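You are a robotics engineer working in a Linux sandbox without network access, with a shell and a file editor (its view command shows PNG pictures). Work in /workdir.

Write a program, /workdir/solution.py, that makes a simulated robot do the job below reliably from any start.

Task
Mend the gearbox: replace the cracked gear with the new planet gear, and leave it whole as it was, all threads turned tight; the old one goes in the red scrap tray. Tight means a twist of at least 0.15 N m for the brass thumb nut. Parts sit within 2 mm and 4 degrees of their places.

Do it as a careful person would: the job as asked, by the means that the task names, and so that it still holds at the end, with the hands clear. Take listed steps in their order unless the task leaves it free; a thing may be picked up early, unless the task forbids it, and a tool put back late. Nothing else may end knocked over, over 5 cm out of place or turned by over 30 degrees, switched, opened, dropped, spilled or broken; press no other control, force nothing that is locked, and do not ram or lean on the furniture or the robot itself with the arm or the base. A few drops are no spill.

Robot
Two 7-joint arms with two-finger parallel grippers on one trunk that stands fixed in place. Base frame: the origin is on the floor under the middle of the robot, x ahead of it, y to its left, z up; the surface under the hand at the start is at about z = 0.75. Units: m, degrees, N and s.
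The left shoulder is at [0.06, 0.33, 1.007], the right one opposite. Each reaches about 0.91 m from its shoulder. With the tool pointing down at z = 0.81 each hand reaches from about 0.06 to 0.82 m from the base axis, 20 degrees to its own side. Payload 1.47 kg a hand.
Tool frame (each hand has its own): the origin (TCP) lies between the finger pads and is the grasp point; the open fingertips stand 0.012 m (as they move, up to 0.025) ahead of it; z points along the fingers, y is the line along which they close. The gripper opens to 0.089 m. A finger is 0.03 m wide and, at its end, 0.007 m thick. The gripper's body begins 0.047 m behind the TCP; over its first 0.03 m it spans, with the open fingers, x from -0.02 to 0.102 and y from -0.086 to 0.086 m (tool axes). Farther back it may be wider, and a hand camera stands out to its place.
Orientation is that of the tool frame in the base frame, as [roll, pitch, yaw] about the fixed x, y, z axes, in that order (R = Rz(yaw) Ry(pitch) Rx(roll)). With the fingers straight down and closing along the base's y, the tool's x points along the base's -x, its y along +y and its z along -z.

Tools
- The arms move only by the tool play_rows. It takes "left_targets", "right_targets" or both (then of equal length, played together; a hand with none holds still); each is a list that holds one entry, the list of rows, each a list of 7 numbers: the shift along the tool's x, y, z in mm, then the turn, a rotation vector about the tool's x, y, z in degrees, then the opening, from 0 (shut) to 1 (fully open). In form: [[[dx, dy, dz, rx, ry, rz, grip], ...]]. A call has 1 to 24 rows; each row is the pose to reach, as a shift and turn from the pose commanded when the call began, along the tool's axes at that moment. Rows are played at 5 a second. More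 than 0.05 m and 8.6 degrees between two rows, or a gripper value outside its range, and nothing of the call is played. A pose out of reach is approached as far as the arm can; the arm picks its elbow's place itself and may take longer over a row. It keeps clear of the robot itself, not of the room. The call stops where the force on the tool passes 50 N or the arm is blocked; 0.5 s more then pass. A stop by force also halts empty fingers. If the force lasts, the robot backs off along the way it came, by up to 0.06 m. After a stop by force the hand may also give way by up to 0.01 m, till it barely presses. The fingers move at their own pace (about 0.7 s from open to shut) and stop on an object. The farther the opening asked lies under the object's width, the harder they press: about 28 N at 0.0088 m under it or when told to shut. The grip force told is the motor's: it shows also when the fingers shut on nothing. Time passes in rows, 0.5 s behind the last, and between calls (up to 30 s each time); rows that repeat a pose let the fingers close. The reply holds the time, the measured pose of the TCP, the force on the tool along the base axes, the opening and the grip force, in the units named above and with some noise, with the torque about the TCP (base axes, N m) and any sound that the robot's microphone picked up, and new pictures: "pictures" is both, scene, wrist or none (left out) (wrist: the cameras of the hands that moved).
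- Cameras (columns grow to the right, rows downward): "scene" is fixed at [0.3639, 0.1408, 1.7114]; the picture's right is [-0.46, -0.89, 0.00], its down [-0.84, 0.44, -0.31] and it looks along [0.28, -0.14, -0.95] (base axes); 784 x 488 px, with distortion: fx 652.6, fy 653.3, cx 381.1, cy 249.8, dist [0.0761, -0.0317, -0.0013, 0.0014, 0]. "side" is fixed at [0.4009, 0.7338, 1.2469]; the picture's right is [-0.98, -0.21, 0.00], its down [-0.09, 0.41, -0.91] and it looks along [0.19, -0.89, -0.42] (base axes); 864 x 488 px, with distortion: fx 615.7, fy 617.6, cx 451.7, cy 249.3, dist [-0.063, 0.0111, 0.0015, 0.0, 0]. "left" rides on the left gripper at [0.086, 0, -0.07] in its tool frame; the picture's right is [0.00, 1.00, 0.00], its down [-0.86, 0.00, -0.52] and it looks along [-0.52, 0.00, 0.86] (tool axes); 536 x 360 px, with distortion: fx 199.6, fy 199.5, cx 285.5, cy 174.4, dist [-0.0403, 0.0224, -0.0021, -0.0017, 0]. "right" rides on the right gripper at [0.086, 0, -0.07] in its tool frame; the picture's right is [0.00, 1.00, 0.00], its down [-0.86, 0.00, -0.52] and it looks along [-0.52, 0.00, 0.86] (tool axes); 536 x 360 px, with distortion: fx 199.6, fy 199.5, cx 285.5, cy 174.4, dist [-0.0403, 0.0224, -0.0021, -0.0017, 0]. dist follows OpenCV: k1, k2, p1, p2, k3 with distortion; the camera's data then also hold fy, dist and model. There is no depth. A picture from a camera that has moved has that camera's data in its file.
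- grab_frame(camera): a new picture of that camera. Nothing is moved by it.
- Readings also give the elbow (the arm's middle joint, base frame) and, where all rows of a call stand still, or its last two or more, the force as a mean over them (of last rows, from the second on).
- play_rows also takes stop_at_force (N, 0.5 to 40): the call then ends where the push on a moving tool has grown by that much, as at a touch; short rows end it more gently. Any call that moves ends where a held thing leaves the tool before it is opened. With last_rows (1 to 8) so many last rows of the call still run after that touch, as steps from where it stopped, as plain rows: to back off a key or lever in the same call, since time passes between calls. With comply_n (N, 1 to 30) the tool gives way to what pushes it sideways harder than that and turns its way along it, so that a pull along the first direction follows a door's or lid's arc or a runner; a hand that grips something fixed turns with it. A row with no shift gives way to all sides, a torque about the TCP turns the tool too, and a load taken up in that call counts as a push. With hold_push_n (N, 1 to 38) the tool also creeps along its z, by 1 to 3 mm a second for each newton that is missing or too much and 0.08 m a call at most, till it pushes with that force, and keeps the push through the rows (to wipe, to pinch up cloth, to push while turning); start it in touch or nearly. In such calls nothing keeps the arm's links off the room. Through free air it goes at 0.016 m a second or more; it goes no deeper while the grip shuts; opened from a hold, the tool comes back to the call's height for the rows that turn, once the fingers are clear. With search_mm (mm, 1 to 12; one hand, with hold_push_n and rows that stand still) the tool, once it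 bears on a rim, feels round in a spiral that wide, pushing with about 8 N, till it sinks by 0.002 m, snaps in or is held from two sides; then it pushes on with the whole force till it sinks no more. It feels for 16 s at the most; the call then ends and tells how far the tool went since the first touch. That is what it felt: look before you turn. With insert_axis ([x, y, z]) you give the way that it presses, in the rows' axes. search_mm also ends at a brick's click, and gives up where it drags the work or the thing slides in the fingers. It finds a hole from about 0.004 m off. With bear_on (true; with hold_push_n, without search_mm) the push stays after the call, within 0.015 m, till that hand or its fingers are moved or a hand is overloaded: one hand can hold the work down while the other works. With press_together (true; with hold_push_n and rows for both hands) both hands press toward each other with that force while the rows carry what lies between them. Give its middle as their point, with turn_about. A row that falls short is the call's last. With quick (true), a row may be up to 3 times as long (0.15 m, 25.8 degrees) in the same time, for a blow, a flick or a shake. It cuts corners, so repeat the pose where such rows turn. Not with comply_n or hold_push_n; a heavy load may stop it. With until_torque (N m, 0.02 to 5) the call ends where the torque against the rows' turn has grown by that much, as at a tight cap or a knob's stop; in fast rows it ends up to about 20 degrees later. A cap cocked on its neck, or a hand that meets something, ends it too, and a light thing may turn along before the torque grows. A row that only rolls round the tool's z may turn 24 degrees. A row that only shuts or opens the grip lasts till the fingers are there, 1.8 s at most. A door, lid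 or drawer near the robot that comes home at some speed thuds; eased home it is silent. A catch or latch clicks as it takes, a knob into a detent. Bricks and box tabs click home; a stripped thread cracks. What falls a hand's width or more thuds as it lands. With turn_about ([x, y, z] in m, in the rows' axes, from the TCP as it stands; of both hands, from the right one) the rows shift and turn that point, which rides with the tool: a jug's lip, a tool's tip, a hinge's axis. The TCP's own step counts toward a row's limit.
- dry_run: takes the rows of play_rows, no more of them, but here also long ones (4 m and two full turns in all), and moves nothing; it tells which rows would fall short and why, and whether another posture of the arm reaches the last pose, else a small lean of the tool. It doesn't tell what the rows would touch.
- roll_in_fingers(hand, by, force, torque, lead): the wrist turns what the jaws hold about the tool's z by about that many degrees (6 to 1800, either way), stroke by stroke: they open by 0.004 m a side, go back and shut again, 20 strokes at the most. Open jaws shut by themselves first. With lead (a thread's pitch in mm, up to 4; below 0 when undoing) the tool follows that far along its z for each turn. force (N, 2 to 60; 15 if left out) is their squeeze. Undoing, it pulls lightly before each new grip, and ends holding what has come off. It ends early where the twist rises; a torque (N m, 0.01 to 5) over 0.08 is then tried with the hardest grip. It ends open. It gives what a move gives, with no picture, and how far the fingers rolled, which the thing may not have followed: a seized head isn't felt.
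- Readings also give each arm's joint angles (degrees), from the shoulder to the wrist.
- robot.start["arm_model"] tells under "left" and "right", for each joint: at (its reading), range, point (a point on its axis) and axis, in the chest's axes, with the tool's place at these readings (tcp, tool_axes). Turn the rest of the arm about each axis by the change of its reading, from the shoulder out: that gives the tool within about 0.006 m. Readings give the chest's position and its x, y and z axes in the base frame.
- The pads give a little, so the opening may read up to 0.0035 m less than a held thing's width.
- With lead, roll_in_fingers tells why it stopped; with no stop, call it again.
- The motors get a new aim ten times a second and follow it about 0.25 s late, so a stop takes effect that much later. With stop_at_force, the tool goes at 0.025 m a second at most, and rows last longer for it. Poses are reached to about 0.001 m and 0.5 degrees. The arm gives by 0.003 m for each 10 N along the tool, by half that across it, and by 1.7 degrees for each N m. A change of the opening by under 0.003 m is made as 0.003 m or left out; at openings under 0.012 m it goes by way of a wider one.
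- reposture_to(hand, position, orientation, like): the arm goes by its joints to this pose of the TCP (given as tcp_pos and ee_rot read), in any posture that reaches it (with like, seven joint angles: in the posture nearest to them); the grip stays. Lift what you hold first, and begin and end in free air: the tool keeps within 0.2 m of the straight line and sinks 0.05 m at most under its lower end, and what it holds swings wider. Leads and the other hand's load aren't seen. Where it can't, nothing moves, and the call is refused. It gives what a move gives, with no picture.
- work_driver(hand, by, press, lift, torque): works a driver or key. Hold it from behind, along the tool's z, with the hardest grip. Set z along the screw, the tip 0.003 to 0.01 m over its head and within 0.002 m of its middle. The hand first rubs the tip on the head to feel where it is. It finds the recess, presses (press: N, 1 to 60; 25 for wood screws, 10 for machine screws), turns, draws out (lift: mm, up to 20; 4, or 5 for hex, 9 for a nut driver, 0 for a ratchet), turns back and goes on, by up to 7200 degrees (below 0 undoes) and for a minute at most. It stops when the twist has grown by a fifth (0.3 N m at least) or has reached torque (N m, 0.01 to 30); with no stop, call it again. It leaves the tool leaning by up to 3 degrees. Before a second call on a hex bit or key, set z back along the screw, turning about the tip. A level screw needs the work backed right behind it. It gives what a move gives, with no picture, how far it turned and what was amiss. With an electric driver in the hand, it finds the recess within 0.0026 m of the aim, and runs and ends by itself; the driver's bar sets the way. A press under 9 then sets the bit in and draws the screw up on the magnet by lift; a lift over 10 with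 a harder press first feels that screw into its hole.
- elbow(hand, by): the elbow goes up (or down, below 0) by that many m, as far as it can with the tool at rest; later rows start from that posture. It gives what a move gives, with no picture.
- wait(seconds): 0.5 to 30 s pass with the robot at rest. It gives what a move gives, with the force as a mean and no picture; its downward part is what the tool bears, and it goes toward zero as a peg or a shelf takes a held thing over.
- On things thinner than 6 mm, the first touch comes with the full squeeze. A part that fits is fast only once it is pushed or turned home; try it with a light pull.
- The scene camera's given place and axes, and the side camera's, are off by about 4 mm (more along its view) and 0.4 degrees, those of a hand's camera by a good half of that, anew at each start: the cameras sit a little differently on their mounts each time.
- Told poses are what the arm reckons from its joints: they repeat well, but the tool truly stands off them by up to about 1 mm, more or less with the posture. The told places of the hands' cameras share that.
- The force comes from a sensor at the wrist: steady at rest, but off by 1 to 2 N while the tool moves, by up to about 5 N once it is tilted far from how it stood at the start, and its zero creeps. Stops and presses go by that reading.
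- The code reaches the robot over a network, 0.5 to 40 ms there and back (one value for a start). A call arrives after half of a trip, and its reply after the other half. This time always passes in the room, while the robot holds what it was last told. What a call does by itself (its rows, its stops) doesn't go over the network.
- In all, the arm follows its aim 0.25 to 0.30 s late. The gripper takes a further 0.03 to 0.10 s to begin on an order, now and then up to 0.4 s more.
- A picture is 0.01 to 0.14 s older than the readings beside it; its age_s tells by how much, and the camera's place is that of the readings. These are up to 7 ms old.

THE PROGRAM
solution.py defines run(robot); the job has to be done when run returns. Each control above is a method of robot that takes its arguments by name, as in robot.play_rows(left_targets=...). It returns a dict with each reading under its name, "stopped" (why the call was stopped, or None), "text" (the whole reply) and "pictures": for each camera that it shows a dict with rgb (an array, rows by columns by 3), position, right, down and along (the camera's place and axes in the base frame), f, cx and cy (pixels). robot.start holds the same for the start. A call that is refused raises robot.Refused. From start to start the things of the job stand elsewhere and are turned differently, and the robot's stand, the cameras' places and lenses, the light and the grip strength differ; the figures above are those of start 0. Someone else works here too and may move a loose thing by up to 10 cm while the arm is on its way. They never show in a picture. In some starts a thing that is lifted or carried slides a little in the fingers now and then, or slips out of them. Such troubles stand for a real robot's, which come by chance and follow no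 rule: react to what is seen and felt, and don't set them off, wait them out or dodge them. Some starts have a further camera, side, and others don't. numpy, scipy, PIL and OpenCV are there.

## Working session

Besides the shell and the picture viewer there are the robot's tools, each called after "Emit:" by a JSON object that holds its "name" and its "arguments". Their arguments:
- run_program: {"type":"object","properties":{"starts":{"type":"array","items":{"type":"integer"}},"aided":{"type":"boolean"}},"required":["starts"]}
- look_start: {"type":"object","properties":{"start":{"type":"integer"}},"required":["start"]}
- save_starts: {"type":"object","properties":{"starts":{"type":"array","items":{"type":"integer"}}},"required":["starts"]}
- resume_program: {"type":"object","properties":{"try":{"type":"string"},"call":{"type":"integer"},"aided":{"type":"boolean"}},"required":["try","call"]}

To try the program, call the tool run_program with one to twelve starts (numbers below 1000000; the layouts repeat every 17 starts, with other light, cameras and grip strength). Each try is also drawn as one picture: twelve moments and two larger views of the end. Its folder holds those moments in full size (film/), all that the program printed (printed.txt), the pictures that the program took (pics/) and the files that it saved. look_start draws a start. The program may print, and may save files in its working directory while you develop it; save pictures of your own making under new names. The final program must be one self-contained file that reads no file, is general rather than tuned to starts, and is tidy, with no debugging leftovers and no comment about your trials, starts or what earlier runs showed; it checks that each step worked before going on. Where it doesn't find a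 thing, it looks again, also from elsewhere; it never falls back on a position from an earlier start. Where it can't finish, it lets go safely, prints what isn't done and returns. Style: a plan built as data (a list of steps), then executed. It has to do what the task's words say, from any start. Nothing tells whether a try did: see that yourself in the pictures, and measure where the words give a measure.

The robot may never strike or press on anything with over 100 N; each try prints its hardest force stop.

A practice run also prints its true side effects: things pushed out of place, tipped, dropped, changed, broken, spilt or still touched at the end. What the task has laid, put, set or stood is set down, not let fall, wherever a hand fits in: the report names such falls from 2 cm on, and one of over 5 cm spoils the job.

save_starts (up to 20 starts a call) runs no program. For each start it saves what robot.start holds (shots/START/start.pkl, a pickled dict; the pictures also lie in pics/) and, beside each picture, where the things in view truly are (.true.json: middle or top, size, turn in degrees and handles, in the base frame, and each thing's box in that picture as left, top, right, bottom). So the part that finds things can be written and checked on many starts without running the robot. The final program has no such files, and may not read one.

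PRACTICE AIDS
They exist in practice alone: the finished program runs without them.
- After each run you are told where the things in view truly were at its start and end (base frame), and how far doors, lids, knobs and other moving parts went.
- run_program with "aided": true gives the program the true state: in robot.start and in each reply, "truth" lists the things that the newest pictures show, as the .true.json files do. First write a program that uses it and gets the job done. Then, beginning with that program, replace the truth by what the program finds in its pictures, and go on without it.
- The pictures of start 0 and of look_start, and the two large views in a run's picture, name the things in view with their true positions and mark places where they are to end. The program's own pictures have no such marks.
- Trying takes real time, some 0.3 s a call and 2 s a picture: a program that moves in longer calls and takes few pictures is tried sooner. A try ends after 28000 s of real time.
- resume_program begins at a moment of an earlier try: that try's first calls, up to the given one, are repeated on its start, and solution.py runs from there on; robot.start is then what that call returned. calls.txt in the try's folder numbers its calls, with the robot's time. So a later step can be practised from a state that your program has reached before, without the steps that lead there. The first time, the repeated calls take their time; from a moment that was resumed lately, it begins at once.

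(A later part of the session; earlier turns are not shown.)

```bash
        return np.vstack(points + [p.outline() for p in self.parts if p.place is not None and p not in but])

    def hidden(self, eye, points):
        """Which points the gearbox hides from a camera at `eye`."""
        behind = False
        for height in np.linspace(PLATE_TOP - 0.008, COVER_TOP, 4):
            share = (eye[2] - self.centre[2] - height) / (eye[2] - points[..., 2:])
            behind |= np.linalg.norm((eye + share * (points - eye) - self.centre)[..., :2], axis=-1) < PLATE_RADIUS + 0.004
        return behind

    def pose_cost(self, arm, tip, yaw, lean, opening, obstacles):
        """How awkward a pose down among the parts is; infinite if the hand cannot take it."""
        if not (arm.reaches(tip, yaw, lean) and arm.reaches(tip + UP * 0.025, yaw, lean)):
            return np.inf
        gap = hand_gaps(obstacles, tip, yaw, lean, opening).min()
        if gap < 0.001:
            return np.inf
        near = self.clutter[np.linalg.norm((self.clutter - tip)[:, :2], axis=1) < 0.14]
        crowded = (hand_gaps(near, tip, yaw, lean, opening) < 0.01).sum() if len(near) else 0
        blind = self.hidden(at(tip - 0.086 * unit(yaw), self.ceiling + 0.095), tip - 0.02 * unit(yaw))
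        return 2000 * max(0.012 - gap, 0) + 0.5 * crowded + lean + 3 * blind + abs(arm.swing(tip, yaw) - 35) / 30

    def best_grip(self, arm, part, leans=(0, 5, 10, 15)):
        """The fingertips' place, yaw and lean with which this arm best takes a part off the bench, or None."""
        obstacles = self.obstacles(but=[part])
        options = [(self.pose_cost(arm, tip + UP * part.ledge, yaw, lean, part.opening, obstacles) + extra, (tip, yaw, lean))
                   for lean in leans for yaw, tip, extra in part.grips()]
        cost, grip = min(options, key=lambda option: option[0])
        return grip if cost < np.inf else None

    def free_spot(self, part, arms, near):
        """A bare place close to `near` where each of the arms can put the part down and take it up."""
        room = cv2.distanceTransform(self.bare.astype(np.uint8), cv2.DIST_L2, 5) * self.MAP_STEP
        spots = self.grid[::5, ::5][room[::5, ::5] > part.radius + 0.006]
        others = [(p.place, p.radius) for p in self.parts if p is not part and p.place is not None and not p.fitted]
        others += [(place, p.radius) for p, place in self.kept.items() if p is not part]
        for margin in (0.03, 0.015):
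            for spot in sorted(spots, key=lambda s: apart(s, near)):
                if all(apart(spot, place) > radius + part.radius + margin
                       for place, radius in others + [(self.centre, PLATE_RADIUS + 0.015)]):
                    if all(self.easy(arm, part, spot) for arm in arms):
                        return spot
        raise Halt(f"there is no room to put {part.name} down")

    def easy(self, arm, part, spot):
        """Whether the arm has room to spare for taking the part up from that spot."""
        yaw = arm.yaw_at(spot, 30)
        tip = spot + UP * part.ledge + getattr(part, "GRIP_CIRCLE", 0) * unit(yaw)
        return (arm.reaches(at(tip + 0.02 * unit(yaw), self.ceiling), yaw)
                and self.pose_cost(arm, tip, yaw, 0, part.opening, self.obstacles(but=[part])) < 2)

    # looking

    def overviews(self, arm, count=6):
        """Pictures of the bench from high up, from one side of the gearbox after another."""
        for ahead, across in [(-0.1, 0.11), (-0.1, -0.11), (0.03, 0.0), (0.03, 0.16), (0.0, -0.2), (-0.22, 0.0)][:count]:
            under = self.centre + [ahead, across * arm.side, 0.22]
            yaw = arm.yaw_at(under, 30)
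            self.use(arm).opening = 1.0
            arm.travel(arm.within_reach(under + 0.086 * unit(yaw), yaw), yaw)
            yield arm.look()

    def map_bench(self, views):
        """Find the bare bench: the wide patches without edges that reach the robot's side of the gearbox."""
        seen = self.bare = False
        for view in views:
            plan = view.plan(self.centre, self.MAP_HALF, self.MAP_STEP)
            ray = (plan.points - view.place) @ view.axes
            clear = plan.seen & (ray[..., 1] < 0.17 * ray[..., 2]) & ~self.hidden(view.place, plan.points)
            light = np.log(cv2.GaussianBlur(plan.rgb, (0, 0), 1.0) + 15)
            smooth = clear & (cv2.morphologyEx(light, cv2.MORPH_GRADIENT, np.ones((3, 3))).max(-1) < 0.11)
            _, labels, stats, _ = cv2.connectedComponentsWithStats(smooth.astype(np.uint8), connectivity=4)
            wide = (stats[:, cv2.CC_STAT_AREA] > 0.008 / self.MAP_STEP ** 2) & (stats[:, cv2.CC_STAT_LEFT] < 0.6 * len(labels))
            self.grid, self.bare, seen = plan.points, self.bare | (smooth & wide[labels]), seen | clear
        specks = cv2.morphologyEx((seen & ~self.bare).astype(np.uint8), cv2.MORPH_OPEN, np.ones((9, 9)))
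        self.clutter = at_height(self.grid[::4, ::4][specks[::4, ::4] > 0], self.centre[2] + 0.1)

    def on_bench(self, point):
        return np.linalg.norm((self.grid[self.bare] - point)[:, :2], axis=1).min() < 0.06

    def look_closely(self, part, guess):
        """Hold a hand's camera over a guess and measure the part there. Returns the picture and whether it was found."""
        known, part.place = part.place, at(guess, self.centre[2])
        choices = [(arm, self.best_grip(arm, part)) for arm in (self.main, *self.arms)]
        arm, grip = next((choice for choice in choices if choice[1]), (None, None))
        if arm is None:
            arm = min(self.arms, key=lambda a: apart(a.shoulder, guess))
            grip = (part.place, arm.yaw_at(guess, 30), 0)
        tip, yaw, lean = grip
        self.use(arm).opening = max(part.opening, 0.4)
        arm.travel(arm.within_reach(at(tip + 0.02 * unit(yaw), self.ceiling), yaw, lean), yaw, lean)
        view = arm.look()
        found = part.measure(view, part.place, 0.018)
        part.place, part.turn = found or (known, part.turn)
        return view, found is not None

    def locate(self, part, views=()):
        """Find a loose part afresh: where it was last, else wherever a wider picture hints at it."""
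        def pictures():
            yield from views
            yield from self.overviews(self.main)
            self.use(None)
            yield self.fixed_view()

        last, tried = part.place, []
        if last is not None:
            view, found = self.look_closely(part, last)
            if found:
                return
            views = [view, *views]
        for view in pictures():
            for hint in sorted(part.hints(view, self.centre, 0.35), key=lambda h: 0 if last is None else apart(h, last)):
                taken = [p.place for p in self.parts if type(p) is type(part) and p is not part and p.place is not None]
                if (self.on_bench(hint) and not self.hidden(view.place, hint + UP * part.height)
                        and all(apart(hint, other) > 0.015 for other in tried + taken)):
                    tried.append(hint)
                    if self.look_closely(part, hint)[1]:
                        return
        raise Halt(f"{part.name} is nowhere to be seen")

    # handling parts on the bench

    def take(self, arm, part, grip):
        """Take a part off the bench: feel for what lies beside the grip, and shut the fingers just above that."""
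        tip, yaw, lean = grip
        ledge = tip + UP * (part.ledge + 0.015 * np.sin(np.radians(lean)))
        self.use(arm).opening = part.opening
        arm.travel(arm.within_reach(at(ledge, self.ceiling), yaw, lean), yaw, lean)
        arm.lower(ledge + UP * 0.005, yaw, lean)
        if arm.touch(ledge - UP * 0.006, yaw, lean):
            part.place = at(part.place, arm.lowest - part.ledge)
            ledge = at(ledge, arm.tip[2])
        arm.move(ledge + UP * 0.002, yaw, lean)
        arm.seize(part)
        arm.rise(self.ceiling)

    def set_down(self, arm, place, yaws=None):
        """Stand the part in the hand at a place, with the yaw that leaves the hand the most room."""
        part, lean = arm.held, round(arm.lean / 5) * 5
        obstacles = self.obstacles(but=[part])
        cost, yaw = min((self.pose_cost(arm, arm.tip_for(place, yaw, lean), yaw, lean, part.opening, obstacles), yaw)
                        for yaw in range(0, 360, 5))
        if cost == np.inf:
            raise Again(f"the {arm.name} hand has no room to put {part.name} down")
        tip = arm.tip_for(place, yaw, lean)
        arm.travel(arm.within_reach(at(tip, self.ceiling), yaw, lean), yaw, lean)
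        arm.lower(tip + UP * 0.005, yaw, lean)
        if not arm.touch(tip - UP * 0.008, yaw, lean):
            raise Again(f"{part.name} met nothing to stand on")
        arm.release()
        arm.rise(self.ceiling)

    def put_aside(self, arm, arms=None):
        """Put the part in the hand on a free place that all of `arms` reach."""
        part = arm.held
        self.kept.pop(part, None)
        self.set_down(arm, self.free_spot(part, arms or [self.main], self.centre + [-0.03, 0, 0]))

    def fetch(self, part):
        """Get a loose part into the main hand, held level; what lies too far off is first brought nearer."""
        for _ in range(3):
            self.locate(part)
            grip = self.best_grip(self.main, part, leans=[0])
            if grip:
                return self.take(self.main, part, grip)
            for arm in (self.main, *self.arms):
                grip = self.best_grip(arm, part)
                if grip:
                    self.take(arm, part, grip)
                    self.put_aside(arm, [self.main, arm])
                    break
            else:
                raise Halt(f"no hand can get at {part.name}")
        raise Again(f"{part.name} stays out of reach")
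E
python3 - <<'E'
s=open('/workdir/src/30_parts.py').read()
s=s.replace('''        """Each way to take the part: the hand's yaw and the point between the fingertips, from above."""
        return [(yaw, self.place) for yaw in range(0, 360, 10)]
''','')
s=s.replace('''        return None if hole is None else (hole - UP * self.height, 0.0)

    def grips(self):
''','''        return None if hole is None else (hole - UP * self.height, 0.0)
''')
s=s.replace('''    def outline(self):
        return disc(self.place + UP * self.height, self.radius)
''','''    def outline(self):
        return disc(self.place + UP * self.height, self.radius)

    def grips(self):
        """Each way to take the part: the hand's yaw, the point under the fingertips, and how much worse it is."""
        return [(yaw, self.place, 0) for yaw in range(0, 360, 10)]
''')
s=s.replace('''        return [(yaw, self.place - self.SET_BACK * unit(yaw)) for yaw in yaws]''','''        return [(yaw, self.place - (self.SET_BACK + more) * unit(yaw), 600 * more) for yaw in yaws for more in (0, 0.005)]''')
s=s.replace('''self.GRIP_CIRCLE * unit(yaw)) for yaw in self.turn''','''self.GRIP_CIRCLE * unit(yaw), 0) for yaw in self.turn''')
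s=s.replace('''    def grips(self):
        return [(yaw, self.place) for yaw in range(0, 360, 10)]

    def outline(self):
        long''','''    def outline(self):
        long''')
open('/workdir/src/30_parts.py','w').write(s)
s=open('/workdir/src/10_view.py').read()
s=s.replace('''def without_cast''','''def at_height(points, z):
    return points * [1, 1, 0] + UP * z


def without_cast''')
open('/workdir/src/10_view.py','w').write(s)
E
cat > src/60_steps.py <<'E'

# ---------------------------------------------------------------- the steps of the job

def find_gearbox(shop):
    """Pick out the blue cover, and choose the arm that is to work on the gearbox."""
    def pictures():
        shop.use(None)
        yield shop.fixed_view()
        for arm in shop.arms:
            yield arm.look()
        for arm in shop.arms:
            point = np.array([0.55, 0.1 * arm.side, BENCH_Z + 0.3])
            shop.use(arm).travel(point, arm.yaw_at(point, 30))
            yield arm.look()

    for view in pictures():
        for place in shop.cover.hints(view, np.array([0.55, 0, BENCH_Z + COVER_TOP - COVER_HEIGHT]), 0.35):
            shop.centre = at(place, BENCH_Z)
            for arm in shop.arms:
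                far_side = at(place + 0.025 * unit(heading(place - arm.shoulder)), shop.ceiling)
                if arm.reaches(far_side, arm.yaw_at(place, 30)):
                    shop.main = arm
                    return
    raise Halt("no gearbox is to be seen within reach")


def measure_gearbox(shop):
    """See the nuts from three sides and touch one: that gives the studs' places and the camera's true mount."""
    arm, sightings, ears = shop.use(shop.main), [], 0
    arm.opening, arm.mount, top = 0.6, np.zeros(6), None
    for swing in (30, 150, 270):
        yaw = arm.yaw_at(shop.centre, swing)
        arm.travel(arm.within_reach(at(shop.centre + 0.02 * unit(yaw), shop.ceiling), yaw), yaw)
        view = arm.look()
        for place in shop.cover.hints(view, shop.centre + UP * (COVER_TOP - COVER_HEIGHT), 0.03, 0.001)[:1]:
            top = at(place, shop.centre[2] + NUT_TOP)
            brass = Nut.colour(view.around(top, np.linspace(0.024, 0.036, 5))[0]).mean(1)
            shop.turn += wrap(ripple(brass, 3)[0] - shop.turn, 120)
            holes = [find_hole(view, stud, NUT_HOLE, 0.007, Nut.colour, rim=3.0) for stud in studs_of(top, shop.turn)]
            sightings += [(view, k, view.project(hole)) for k, hole in enumerate(holes) if hole is not None]
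            ears += painted(view.around(at(top, shop.centre[2] + RING_TOP), [0.069, 0.071])[0], GREEN).mean(1)
            shop.centre = at(top, shop.centre[2])
    if len(sightings) < 7:
        raise Again("the nuts did not show clearly")
    _, top, shop.turn, _ = calibrate(sightings, top, shop.turn, 0.005)

    nut = min(studs_of(top, shop.turn), key=lambda stud: apart(stud, arm.shoulder))
    yaw = arm.yaw_at(nut, 30)
    arm.opening = 0.0
    arm.travel(at(nut, shop.ceiling), yaw)
    arm.lower(nut + UP * 0.008, yaw)
    if not arm.touch(nut - UP * 0.008, yaw):
        raise Again("the nut was not where it seemed")
    top = at(top, arm.lowest)
    arm.rise(shop.ceiling)

    arm.mount, top, shop.turn, miss = calibrate(sightings, top, shop.turn, 0.0003)
    if miss > 2.5:
        raise Again("the pictures of the nuts do not agree")
    shop.centre, shop.ears = top - UP * NUT_TOP, ripple(ears, 2)[0]
    for number, nut in enumerate(shop.nuts):
        nut.place, nut.fitted = shop.stud(number, COVER_TOP), True
    shop.cover.place, shop.cover.turn, shop.cover.fitted = shop.centre + UP * PIN_TOP, shop.turn, True


def take_stock(shop):
    """Map the bench, find the tray and the new gear, and keep a place free for the cover."""
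    views = list(shop.overviews(shop.main, count=3))
    shop.map_bench(views)
    for part in (shop.tray, shop.new_gear):
        shop.locate(part, views)
    for place, radius in [(part.place, part.radius) for part in (shop.tray, shop.new_gear)] + [(shop.centre, 0.075)]:
        shop.clutter = shop.clutter[np.linalg.norm((shop.clutter - place)[:, :2], axis=1) > radius + 0.025]
    shop.kept[shop.cover] = shop.free_spot(shop.cover, [shop.main], shop.centre + [-0.03, 0, 0])


def stroke_ends(arm, stud):
    """The least and the greatest yaw that the wrist allows over a stud."""
    return sorted(arm.yaw_at(stud, swing) for swing in (24, 336))


def on_thread(arm):
    """Pull lightly at the nut in the hand: one that is on its thread does not come along."""
    before = arm.tip[2]
    arm.play([[0, 0, -3, 0, 0, 0]])
    fast = arm.tip[2] - before < 0.0015
    if fast:
        arm.play([[0, 0, 3, 0, 0, 0]])
    return fast


def new_grip(arm, nut, stud, yaw):
    """Let go of a nut on its thread, roll back and take it again."""
    height = arm.tip[2]
    arm.release()
    arm.spin(yaw - arm.yaw)
    arm.move(at(stud, height), yaw, 0)
    arm.seize(nut)


def take_off_nut(shop, number):
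    arm, nut = shop.use(shop.main), shop.nuts[number]
    if not nut.fitted:
        return shop.locate(nut)
    stud = shop.stud(number, COVER_TOP)
    first, last = stroke_ends(arm, stud)
    arm.opening = nut.opening
    arm.travel(at(stud, shop.ceiling), first)
    arm.lower(at(stud, nut.place[2] + 0.003), first)
    arm.seize(nut)
    for _ in range(12):
        arm.spin(last - arm.yaw, rise=THREAD_PITCH * (last - arm.yaw) / 360)
        if not on_thread(arm):
            nut.fitted = False
            arm.rise(shop.ceiling)
            return shop.put_aside(arm)
        new_grip(arm, nut, stud, first)
    raise Halt(f"{nut.name} does not come off")


def lift_out(shop, part, tip, yaw):
    """Take a part that sits on the pins, and draw it straight up."""
    arm = shop.use(shop.main)
    arm.opening = min(part.opening, 0.28)
    arm.travel(at(tip, shop.ceiling), yaw)
    arm.lower(tip, yaw)
    arm.seize(part)
    part.fitted = False
    if arm.move(at(tip, shop.ceiling), yaw, 0, step=0.004, stop_at_force=12):
        raise Halt(f"{part.name} sticks")


def handy_yaw(arm, point, yaws):
    """Of several yaws, the one that needs the least roll from the wrist's rest."""
    return min((yaw for yaw in yaws if 12 <= arm.swing(point, yaw) <= 348), key=lambda yaw: arm.swing(point, yaw))


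def take_off_cover(shop):
    arm, cover = shop.main, shop.cover
    if not cover.fitted:
        return shop.locate(cover)
    yaw = handy_yaw(arm, shop.centre, shop.turn + np.array([0, 120, 240]))
    lift_out(shop, cover, cover.place + cover.GRIP_CIRCLE * unit(yaw) + UP * 0.0015, yaw)
    shop.put_aside(arm)


def look_into_gearbox(shop):
    """A picture from straight above the open gearbox, and how orange the gear on each pin is."""
    arm = shop.use(shop.main)
    yaw = arm.yaw_at(shop.centre, 30)
    arm.opening = 0.6
    arm.travel(arm.within_reach(at(shop.centre + 0.06 * unit(yaw), shop.ceiling), yaw), yaw)
    view = arm.look()
    seats = [shop.stud(k, PLATE_TOP + TEETH_HEIGHT) for k in range(3)]
    return view, [painted(view.around(seat, [0.012, 0.014])[0], ORANGE).mean() for seat in seats]


def find_cracked_gear(shop):
    """The cracked gear is the one planet that has not the colour of the new one."""
    view, orange = look_into_gearbox(shop)
    shop.gap = int(np.argmin(orange))
    if not orange[shop.gap] < 0.25 < sorted(orange)[1]:
        raise Again("it is not clear which gear is the cracked one")
    gear = shop.old_gear
    gear.place, gear.fitted = shop.stud(shop.gap, PLATE_TOP), True
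    gear.turn = gear.teeth(view, gear.place)[0]


def scrap_cracked_gear(shop):
    gear, tray = shop.old_gear, shop.tray
    if gear.fitted:
        arm, outward = shop.main, shop.turn + 120 * shop.gap
        yaw = handy_yaw(arm, gear.place, [outward, outward + 180])
        lift_out(shop, gear, gear.place - gear.SET_BACK * unit(outward) + UP * (TEETH_HEIGHT + 0.002), yaw)
        if shop.best_grip(arm, tray, leans=[0]) is None:
            shop.put_aside(arm, shop.arms)
    if not shop.main.held:
        shop.locate(tray)
        shop.locate(gear)
        choices = [(arm, shop.best_grip(arm, gear, [lean])) for lean in (0, 5, 10, 15) for arm in shop.arms
                   if shop.best_grip(arm, tray, [lean])]
        arm, grip = next((choice for choice in choices if choice[1]), (None, None))
        if arm is None:
            shop.fetch(gear)
            shop.put_aside(shop.main, shop.arms)
            raise Again("no hand reached both the cracked gear and the tray")
        shop.take(arm, gear, grip)
    tip, yaw, lean = shop.best_grip(arm, tray, [round(arm.lean / 5) * 5])
    arm.travel(arm.within_reach(at(tip + 0.02 * unit(yaw), shop.ceiling), yaw, lean), yaw, lean)
    found = tray.measure(arm.look(), tray.place, 0.02)
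    if found is None:
        raise Again("the tray is not where it was")
    tray.place, tray.turn = found
    shop.set_down(arm, tray.place + UP * TRAY_FLOOR)
    if gear.measure(arm.look(), gear.place, 0.012) is None:
        raise Again("the cracked gear is not to be seen in the tray")


def align(shop, place, turn, yaw, height):
    """Hover with the part's underside `height` over its place, and correct for how it lies in the fingers.

    `turn` gives the yaw for the part's turn against the hand. Returns the aim for the fingertips there, and the yaw.
    """
    arm = shop.main
    part = arm.held
    arm.lower(arm.tip_for(place + UP * height, yaw), yaw)
    view = arm.look()
    found = part.measure_held(view, *arm.grasp(), arm.yaw)
    if found is None:
        raise Again(f"{part.name} does not lie right in the fingers")
    arm.note_grasp(*found)
    return turn(yaw)


def home_in(arm, tip, yaw):
    """Come down to a pose from just above, again and again, till the joints' friction is made up for.

    Returns the aim that got the fingertips there.
    """
    aim = tip.copy()
    for _ in range(4):
        arm.move(aim + UP * 0.003, yaw, 0)
        arm.move(aim, yaw, 0, step=0.001)
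        miss = at(arm.tip - tip, 0)
        if np.linalg.norm(miss) < 0.00025:
            break
        aim -= 0.8 * miss
    return aim


def feel_for_hole(arm, radius):
    arm.play([np.zeros(6)] * 4, hold_push_n=4, search_mm=radius)


def fit_new_gear(shop):
    arm, gear = shop.main, shop.new_gear
    outward, seat = shop.turn + 120 * shop.gap, shop.stud(shop.gap, PLATE_TOP)
    view, _ = look_into_gearbox(shop)
    meshes = [gear.teeth(view, shop.stud(k, PLATE_TOP))[0] - shop.turn - 120 * k for k in range(3) if k != shop.gap]
    gear.mesh = meshes[0] + wrap(meshes[1] - meshes[0], gear.PITCH) / 2
    shop.fetch(gear)
    yaw = handy_yaw(arm, seat, [outward, outward + 180])
    arm.travel(at(arm.tip_for(seat, yaw), shop.ceiling), yaw)
    yaw = align(shop, seat, lambda y: y + wrap(outward + gear.mesh - y - arm.lag, gear.PITCH), yaw, STUD_TOP - PLATE_TOP + 0.003)
    arm.move(arm.tip_for(at(seat, shop.centre[2] + STUD_TOP + 0.003), yaw), yaw, 0)
    above = arm.tip_for(at(seat, shop.centre[2] + PIN_TOP + 0.002), yaw)
    arm.lower(above + UP * 0.003, yaw)
    aim = home_in(arm, above, yaw)
    bottom = arm.tip_for(seat, yaw)[2]
    for nudge in (0, 3, -6, 9, -12):
        arm.touch(at(aim, bottom - 0.003), yaw)
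        if arm.tip[2] - bottom > TEETH_HEIGHT + 0.003:
            feel_for_hole(arm, 2)
            aim = arm.tip
            arm.touch(at(aim, bottom - 0.003), yaw)
        if arm.tip[2] - bottom < 0.002:
            break
        arm.play([[0, 0, -2, 0, 0, 0]])
        yaw += nudge
    else:
        raise Again("the new gear does not go down on its pin")
    arm.release()
    gear.fitted = True
    arm.rise(shop.ceiling)


def fit_cover(shop):
    arm, cover = shop.main, shop.cover
    seat = shop.centre + UP * PIN_TOP
    shop.fetch(cover)
    yaw = handy_yaw(arm, seat, shop.turn + np.array([0, 120, 240]))
    arm.travel(at(arm.tip_for(seat, yaw), shop.ceiling), yaw)
    yaw = align(shop, seat, lambda y: y + wrap(shop.turn - y - arm.lag, 120), yaw, STUD_TOP - PIN_TOP + 0.008)
    aim = home_in(arm, arm.tip_for(at(seat, shop.centre[2] + STUD_TOP + 0.002), yaw), yaw)
    bottom = arm.tip_for(seat, yaw)[2]
    arm.touch(at(aim, bottom - 0.003), yaw)
    if arm.tip[2] - bottom > 0.002:
        feel_for_hole(arm, 3)
        arm.touch(at(arm.tip, bottom - 0.003), yaw)
    if arm.tip[2] - bottom > 0.002:
        raise Again("the cover does not go down on the studs")
    arm.release()
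    cover.fitted = True
    arm.rise(shop.ceiling)


def twist_home(arm, nut, stud, first, last):
    """Tighten in small steps. Returns the greatest twist felt, which stays small if the nut is not yet down."""
    if arm.yaw - last < 70:
        new_grip(arm, nut, stud, first)
    most = 0.0
    for count in range(16):
        arm.spin(-4, step=2)
        twist = arm.read("torque")[2]
        if twist > TWIST or (most > 0.17 and twist < most - 0.02) or (count > 9 and most < 0.05):
            return max(most, twist)
        most = max(most, twist)
    return most


def screw_on_nut(shop, number):
    arm, nut = shop.main, shop.nuts[number]
    stud = shop.stud(number, STUD_TOP)
    last, first = stroke_ends(arm, stud)
    shop.fetch(nut)
    arm.travel(at(arm.tip_for(stud, first), shop.ceiling), first)
    align(shop, stud, lambda y: y, first, 0.006)
    aim = home_in(arm, arm.tip_for(stud + UP * 0.002, first), first)
    if not arm.touch(aim - UP * 0.007, first, force=2):
        raise Again(f"{nut.name} missed its stud")
    arm.play([[0, 0, 1, 0, 0, 0]])
    for stroke in range(12):
        stopped = arm.spin(last - arm.yaw, rise=THREAD_PITCH * (last - arm.yaw) / 360, until_torque=0.1)
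        if stroke == 0 and not on_thread(arm):
            raise Again(f"{nut.name} did not catch its thread")
        nut.fitted = True
        if stopped and twist_home(arm, nut, stud, first, last) > 0.165:
            arm.release()
            return arm.rise(shop.ceiling)
        new_grip(arm, nut, stud, first)
    raise Halt(f"{nut.name} does not get tight")


def stand_back(shop):
    shop.use(None)
E
cat > src/70_plan.py <<'E'

# ---------------------------------------------------------------- the plan

def make_plan():
    """The job as a list of steps: what it does, the function that does it, and that function's arguments."""
    return [
        ("find the gearbox", find_gearbox),
        ("measure the gearbox", measure_gearbox),
        ("find the tray, the new gear and room to work", take_stock),
        *[(f"take off nut {k + 1}", take_off_nut, k) for k in range(3)],
        ("take off the cover", take_off_cover),
        ("find the cracked gear", find_cracked_gear),
        ("put the cracked gear in the tray", scrap_cracked_gear),
        ("fit the new gear", fit_new_gear),
        ("put the cover back", fit_cover),
        *[(f"screw on nut {k + 1} and tighten it", screw_on_nut, k) for k in range(3)],
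        ("stand back", stand_back),
    ]


def clear_hands(shop):
    """Bring both hands up out of the work, empty: what they hold is put down on the bench."""
    for arm in shop.arms:
        if arm.held and arm.held.fitted:
            arm.release()
        if shop.centre is not None and arm.tip[2] < shop.ceiling - 0.003:
            arm.rise(shop.ceiling, stop_at_force=15)
        if arm.held:
            shop.put_aside(arm, [arm, shop.main])


def attempt(shop, step, arguments):
    """Do one step, with fresh attempts after a mishap."""
    for _ in range(4):
        try:
            clear_hands(shop)
            return step(shop, *arguments)
        except Again as mishap:
            reason = mishap
            print(f"trying again: {mishap}")
    raise Halt(reason)


def run(robot):
    shop, plan = Workshop(robot), make_plan()
    for done, (_, step, *arguments) in enumerate(plan):
        try:
            attempt(shop, step, arguments)
        except (Halt, robot.Refused) as reason:
            print(f"stopped: {reason}; not done: {', '.join(name for name, *_ in plan[done:])}")
            return
    print("the gearbox is mended")
E
python3 - <<'E'
s=open('/workdir/src/30_parts.py').read()
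s=s.replace('''    def hints(self, view, centre, half):
        plan = view.plan(centre + UP * 0.7''','''    def measure_held(self, view, place, turn, yaw):
        """Place and turn of the part in a hand that stands at `yaw`, given where it is thought to be."""
        return self.measure(view, place, 0.007)

    def hints(self, view, centre, half):
        plan = view.plan(centre + UP * 0.7''')
s=s.replace('''    def grips(self):
        yaws = self.turn''','''    def measure_held(self, view, place, turn, yaw):
        found = self.measure(view, place, 0.007)
        return found and (found[0], self.teeth(view, found[0], toward=yaw + 180)[0])

    def grips(self):
        yaws = self.turn''')
s=s.replace('''    def by_holes(''','''    def measure_held(self, view, place, turn, yaw):
        return self.by_holes(view, place, turn)

    def by_holes(''')
open('/workdir/src/30_parts.py','w').write(s)
s=open('/workdir/src/00_head.py').read()
s=s.replace("UP = np","TWIST = 0.2     # N m to which the nuts are tightened\n\nUP = np")
open('/workdir/src/00_head.py','w').write(s)
E
cat > src/90_dev.py <<'E'

# ======== development harness (not part of the final program)
import pickle as _pk, base64 as _b64, traceback as _tb, time as _time, io as _io
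_LOG = open('log.txt', 'w', buffering=1)
def _r(v):
    if isinstance(v, np.ndarray): return np.array2string(v * (1000 if v.shape == (3,) else 1), precision=1, suppress_small=True, max_line_width=300, threshold=12)
    if isinstance(v, (float, np.floating)): return f'{v:.4g}'
    if isinstance(v, (list, tuple)): return '(' + ','.join(_r(x) for x in v[:6]) + ')'
    if isinstance(v, (Part, Arm)): return v.name.replace('the ', '')
    if isinstance(v, View): return f"pic{v.picture.get('_n')}"
    if isinstance(v, Workshop) or callable(v): return ''
    return str(v)[:80]
class _Proxy:
    def __init__(s, robot): s._robot, s.n, s.start, s.Refused, s.truth, s.t, s.elb = robot, 0, robot.start, robot.Refused, {}, 0, 0
    def __getattr__(s, name):
        def call(**k):
            o = getattr(s._robot, name)(**k); s.n += 1; s.t = o.get('time', s.t)
            h = k.get('hand') or ('left' if 'left_targets' in k else 'right')
            line = f"    #{s.n} t{s.t:.0f} {name[:4]} "
            if h + '_tcp_pos' in o:
                rows = k.get(h + '_targets', [[[]]])[0]
                line += f"{h[0]} n{len(rows)} {np.round(rows[-1], 1).tolist()} -> {np.round(np.array(o[h + '_tcp_pos']) * 1000, 1).tolist()} {o[h + '_ee_rot']} F{o[h + '_force']} T{o[h + '_torque'][2]} w{o[h + '_gripper_width'] * 1000:.1f} j7 {o[h + '_joint angles'][6]} ey {o[h + '_elbow'][1]}"
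                s.elb = min(s.elb, o['right_elbow'][1])
            line += ' ' + ' '.join(f'{a}={b}' for a, b in k.items() if a not in ('left_targets', 'right_targets', 'position', 'orientation', 'like', 'hand'))
            extra = ' | '.join(l for l in o['text'].split('\n') if l and not l.startswith(('left_', 'right_', 'chest', 'time', 'left j', 'right j', 'truth', 'picture', 'Picture')))
            _LOG.write(line + (' || ' + extra[:330] if extra else '') + '\n')
            for c, P in (o.get('pictures') or {}).items():
                P['_n'] = s.n
                _pk.dump({'pic': {**P, 'rgb': cv2.imencode('.png', P['rgb'])[1]}, 'last': {a: b for a, b in o.items() if a not in ('pictures', 'arm_model')}}, open(f'p{s.n}.pkl', 'wb'))
                if o.get('truth'): _LOG.write('      truth ' + '; '.join(f"{t['name'][:7]} {[round(1000 * x) for x in t['centre']]} {t['yaw']:.0f}/{t['tilt']:.0f}" for t in o['truth'] if 'centre' in t and t['name'].split()[-1] in ('gear', 'nut', 'cover', 'tray')) + '\n')
            return o
        return call
def _trace(owner, name):
    f = owner[name] if isinstance(owner, dict) else owner.__dict__[name]
    def g(*a, **k):
        t = _time.process_time()
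        try: out = f(*a, **k)
        except Exception as e:
            _LOG.write(f"  {name}({','.join(_r(x) for x in a)}) !! {e!r}\n"); raise
        _LOG.write(f"  {name}({','.join(_r(x) for x in a)}) = {_r(out)} [{_time.process_time() - t:.1f}s]\n")
        return out
    owner.__setitem__(name, g) if isinstance(owner, dict) else setattr(owner, name, g)
for _o, _names in [(globals(), TRACE_FUNCS), (Workshop, TRACE_SHOP)] + [(c, 'measure measure_held hints teeth') for c in (Part, Nut, Gear, Cover, Tray)]:
    for _n in _names.split():
        if _n in (_o if isinstance(_o, dict) else _o.__dict__): _trace(_o, _n)
def _dump(shop):
    ids = {id(x): ('part', i) for i, x in enumerate(shop.parts)}; ids.update({id(x): ('arm', i) for i, x in enumerate(shop.arms)})
    def enc(v):
        if id(v) in ids: return {'@': ids[id(v)]}
        if isinstance(v, dict): return {'D': [(enc(a), enc(b)) for a, b in v.items()]}
        if isinstance(v, list): return [enc(x) for x in v]
        return v
    keep = lambda o: {k: enc(v) for k, v in vars(o).items() if k not in ('robot', 'readings', 'grid') and not isinstance(v, View)}
    return [keep(o) for o in (shop, *shop.arms, *shop.parts)]
def _restore(shop, state):
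    objs = [shop, *shop.arms, *shop.parts]; T = {'part': list(shop.parts), 'arm': list(shop.arms)}
    def dec(v):
        if isinstance(v, dict): return T[v['@'][0]][v['@'][1]] if '@' in v else {dec(a): dec(b) for a, b in v['D']}
        return [dec(x) for x in v] if isinstance(v, list) else v
    for o, d in zip(objs, state): vars(o).update({k: dec(v) for k, v in d.items()})
    t = np.arange(-160, 161) * 0.002
    shop.grid = shop.centre + np.stack([*np.meshgrid(t, t), np.zeros((321, 321))], -1)
_attempt, _run, _make_plan, _step = attempt, run, make_plan, [0]
def make_plan(): return _make_plan()[FIRST:LAST]
def attempt(shop, step, arguments):
    import zlib
    i = FIRST + _step[0]; _step[0] += 1
    if STATE and i == FIRST: _restore(shop, _pk.loads(zlib.decompress(_b64.b64decode(STATE))))
    _LOG.write(f'STEP {i} {step.__name__}{arguments} after call {shop.robot.n} t{shop.robot.t:.0f}\n')
    open(f'state{i}.txt', 'w').write(_b64.b64encode(zlib.compress(_pk.dumps(_dump(shop)))).decode())
    return _attempt(shop, globals().get('dev_' + step.__name__, step), arguments)
_print = print
def print(*a): _LOG.write('PRINT ' + ' '.join(map(str, a)) + '\n'); _print(' '.join(map(str, a))[:110])
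def run(robot):
    p = _Proxy(robot); p.n = CALL0
    try: _run(p)
    except Exception: _LOG.write(_tb.format_exc()); _print(_tb.format_exc()[-300:])
    _print(f't={p.t:.0f} calls={p.n} right elbow min {p.elb}')
E
cat > build.py <<'E'
#!/usr/bin/env python3
"""build.py final | build.py dev [last=N] [from=runs/X:step] [extra=file]"""
import sys,glob,re
src=''.join(open(f).read() for f in sorted(glob.glob('/workdir/src/[0-8]*.py')))
if sys.argv[1]=='dev':
    o=dict(a.split('=') for a in sys.argv[2:]); first,state,call=0,None,0
    if 'from' in o:
        d,first=o['from'].split(':'); first=int(first); state=open(f'{d}/state{first}.txt').read()
        call=int(re.search(rf'STEP {first} .* after call (\d+)',open(d+'/log.txt').read()).group(1)); print('resume',d,'call',call)
    src+=f"\nFIRST,LAST,CALL0,STATE={first},{o.get('last')},{call},{state!r}\n"
    src+="TRACE_FUNCS='calibrate on_thread look_into_gearbox align home_in twist_home'\nTRACE_SHOP='free_spot look_closely locate take set_down'\n"
    if 'extra' in o: src+=open(o['extra']).read()
    src+=open('/workdir/src/90_dev.py').read()
compile(src,'solution.py','exec'); open('/workdir/solution.py','w').write(src); print(len(src.splitlines()),'lines')
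E
chmod +x build.py; ./build.py dev last=3; python3 -m pyflakes solution.py 2>&1 | head
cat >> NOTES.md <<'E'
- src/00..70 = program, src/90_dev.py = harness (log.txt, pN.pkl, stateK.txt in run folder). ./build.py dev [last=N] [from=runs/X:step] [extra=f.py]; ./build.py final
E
```

```text
1275 lines
python3.13: No module named pyflakes
```

Emit:
{"name": "run_program", "arguments": {"starts": [1,12,7], "aided": true}}

```text
start 1: the program ran to its end; ended at 47 s after 29 calls; force stops 0; side effects: none; picture: runs/009_start1/film.png
truly, at the start (base frame, m): sun gear middle [0.586, 0.08, 0.811], turned -90.0 degrees; planet gear middle [0.616, 0.08, 0.811], turned 10.0 degrees; planet gear middle [0.497, 0.144, 0.762], turned 4.0 degrees; planet gear middle [0.571, 0.054, 0.811], turned -110.0 degrees; ring gear middle [0.586, 0.08, 0.811], turned -90.0 degrees; gearbox cover middle [0.586, 0.08, 0.826], turned -90.0 degrees; brass thumb nut middle [0.616, 0.08, 0.837], turned -90.0 degrees; brass thumb nut middle [0.571, 0.106, 0.837], turned -90.0 degrees; brass thumb nut middle [0.571, 0.054, 0.837], turned -90.0 degrees; cracked gear middle [0.571, 0.106, 0.811], turned 130.0 degrees; scrap top [0.699, -0.052, 0.756], turned 94.0 degrees; nozzle case middle [0.471, 0.415, 0.773], turned -90.0 degrees; glue stick middle [0.561, 0.415, 0.793], turned -90.0 degrees; grease pot middle [0.471, 0.495, 0.771], turned -90.0 degrees; cleaner bottle middle [0.561, 0.495, 0.8], turned -90.0 degrees; red scrap tray middle [0.699, -0.052, 0.763], turned 94.0 degrees
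truly, at the end (base frame, m): sun gear middle [0.586, 0.08, 0.811], turned -90.0 degrees; planet gear middle [0.616, 0.08, 0.811], turned 10.0 degrees; planet gear middle [0.497, 0.144, 0.762], turned 4.0 degrees; planet gear middle [0.571, 0.054, 0.811], turned -110.0 degrees; ring gear middle [0.586, 0.08, 0.811], turned -90.0 degrees; gearbox cover middle [0.586, 0.08, 0.826], turned -90.0 degrees; brass thumb nut middle [0.616, 0.08, 0.837], turned -90.0 degrees; brass thumb nut middle [0.571, 0.106, 0.837], turned -90.0 degrees; brass thumb nut middle [0.571, 0.054, 0.837], turned -90.0 degrees; cracked gear middle [0.571, 0.106, 0.811], turned 130.0 degrees; scrap top [0.699, -0.052, 0.756], turned 94.0 degrees; glue stick middle [0.561, 0.415, 0.793], turned -90.0 degrees; nozzle case middle [0.471, 0.415, 0.773], turned -90.0 degrees; red scrap tray middle [0.699, -0.052, 0.763], turned 94.0 degrees; gearbox leaflet middle [0.879, 0.094, 0.885], turned -87.0 degrees; cleaner bottle middle [0.561, 0.495, 0.8], turned -90.0 degrees
the gearbox is mended
t=47 calls=29 right elbow min -0.3688

start 12: the program ran to its end; ended at 44 s after 29 calls; force stops 0; side effects: none; picture: runs/009_start12/film.png
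truly, at the start (base frame, m): sun gear middle [0.636, 0.03, 0.811], turned -90.0 degrees; planet gear middle [0.666, 0.03, 0.811], turned 10.0 degrees; planet gear middle [0.728, 0.054, 0.762], turned 176.0 degrees; planet gear middle [0.621, 0.004, 0.811], turned -110.0 degrees; ring gear middle [0.636, 0.03, 0.811], turned -90.0 degrees; gearbox cover middle [0.636, 0.03, 0.826], turned -90.0 degrees; brass thumb nut middle [0.666, 0.03, 0.837], turned -90.0 degrees; brass thumb nut middle [0.621, 0.056, 0.837], turned -90.0 degrees; brass thumb nut middle [0.621, 0.004, 0.837], turned -90.0 degrees; cracked gear middle [0.621, 0.056, 0.811], turned 130.0 degrees; scrap top [0.679, -0.125, 0.756], turned -153.0 degrees; nozzle case middle [0.521, 0.365, 0.773], turned -90.0 degrees; glue stick middle [0.611, 0.365, 0.793], turned -90.0 degrees; red scrap tray middle [0.679, -0.125, 0.763], turned -153.0 degrees; grease pot middle [0.521, 0.445, 0.771], turned -90.0 degrees; cleaner bottle middle [0.611, 0.445, 0.8], turned -90.0 degrees
truly, at the end (base frame, m): sun gear middle [0.636, 0.03, 0.811], turned -90.0 degrees; planet gear middle [0.666, 0.03, 0.811], turned 10.0 degrees; planet gear middle [0.728, 0.054, 0.762], turned 176.0 degrees; planet gear middle [0.621, 0.004, 0.811], turned -110.0 degrees; ring gear middle [0.636, 0.03, 0.811], turned -90.0 degrees; gearbox cover middle [0.636, 0.03, 0.826], turned -90.0 degrees; brass thumb nut middle [0.666, 0.03, 0.837], turned -90.0 degrees; brass thumb nut middle [0.621, 0.056, 0.837], turned -90.0 degrees; brass thumb nut middle [0.621, 0.004, 0.837], turned -90.0 degrees; cracked gear middle [0.621, 0.056, 0.811], turned 130.0 degrees; scrap top [0.679, -0.125, 0.756], turned -153.0 degrees; gearbox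 leaflet middle [0.909, 0.081, 0.885], turned -81.0 degrees; red scrap tray middle [0.679, -0.125, 0.763], turned -153.0 degrees; glue stick middle [0.611, 0.365, 0.793], turned -90.0 degrees; nozzle case middle [0.521, 0.365, 0.773], turned -90.0 degrees; cleaner bottle middle [0.611, 0.445, 0.8], turned -90.0 degrees
the gearbox is mended
t=44 calls=29 right elbow min -0.415

start 7: the program ran to its end; ended at 53 s after 32 calls; force stops 0; side effects: none; picture: runs/009_start7/film.png
truly, at the start (base frame, m): sun gear middle [0.636, 0.03, 0.811], turned -90.0 degrees; planet gear middle [0.666, 0.03, 0.811], turned 10.0 degrees; planet gear middle [0.749, -0.088, 0.762], turned -171.0 degrees; planet gear middle [0.621, 0.004, 0.811], turned -110.0 degrees; ring gear middle [0.636, 0.03, 0.811], turned -90.0 degrees; gearbox cover middle [0.636, 0.03, 0.826], turned -90.0 degrees; brass thumb nut middle [0.666, 0.03, 0.837], turned -90.0 degrees; brass thumb nut middle [0.621, 0.056, 0.837], turned -90.0 degrees; brass thumb nut middle [0.621, 0.004, 0.837], turned -90.0 degrees; cracked gear middle [0.621, 0.056, 0.811], turned 130.0 degrees; scrap top [0.62, -0.134, 0.756], turned 148.0 degrees; nozzle case middle [0.521, 0.365, 0.773], turned -90.0 degrees; glue stick middle [0.611, 0.365, 0.793], turned -90.0 degrees; grease pot middle [0.521, 0.445, 0.771], turned -90.0 degrees; red scrap tray middle [0.62, -0.134, 0.763], turned 148.0 degrees; cleaner bottle middle [0.611, 0.445, 0.8], turned -90.0 degrees
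truly, at the end (base frame, m): sun gear middle [0.636, 0.03, 0.811], turned -90.0 degrees; planet gear middle [0.666, 0.03, 0.811], turned 10.0 degrees; planet gear middle [0.749, -0.088, 0.762], turned -171.0 degrees; planet gear middle [0.621, 0.004, 0.811], turned -110.0 degrees; ring gear middle [0.636, 0.03, 0.811], turned -90.0 degrees; gearbox cover middle [0.636, 0.03, 0.826], turned -90.0 degrees; brass thumb nut middle [0.666, 0.03, 0.837], turned -90.0 degrees; brass thumb nut middle [0.621, 0.056, 0.837], turned -90.0 degrees; brass thumb nut middle [0.621, 0.004, 0.837], turned -90.0 degrees; cracked gear middle [0.621, 0.056, 0.811], turned 130.0 degrees; scrap top [0.62, -0.134, 0.756], turned 148.0 degrees; red scrap tray middle [0.62, -0.134, 0.763], turned 148.0 degrees; gearbox leaflet middle [0.907, 0.069, 0.885], turned -86.0 degrees; nozzle case middle [0.521, 0.365, 0.773], turned -90.0 degrees; glue stick middle [0.611, 0.365, 0.793], turned -90.0 degrees; grease pot middle [0.521, 0.445, 0.771], turned -90.0 degrees
the gearbox is mended
t=53 calls=32 right elbow min -0.4058
```

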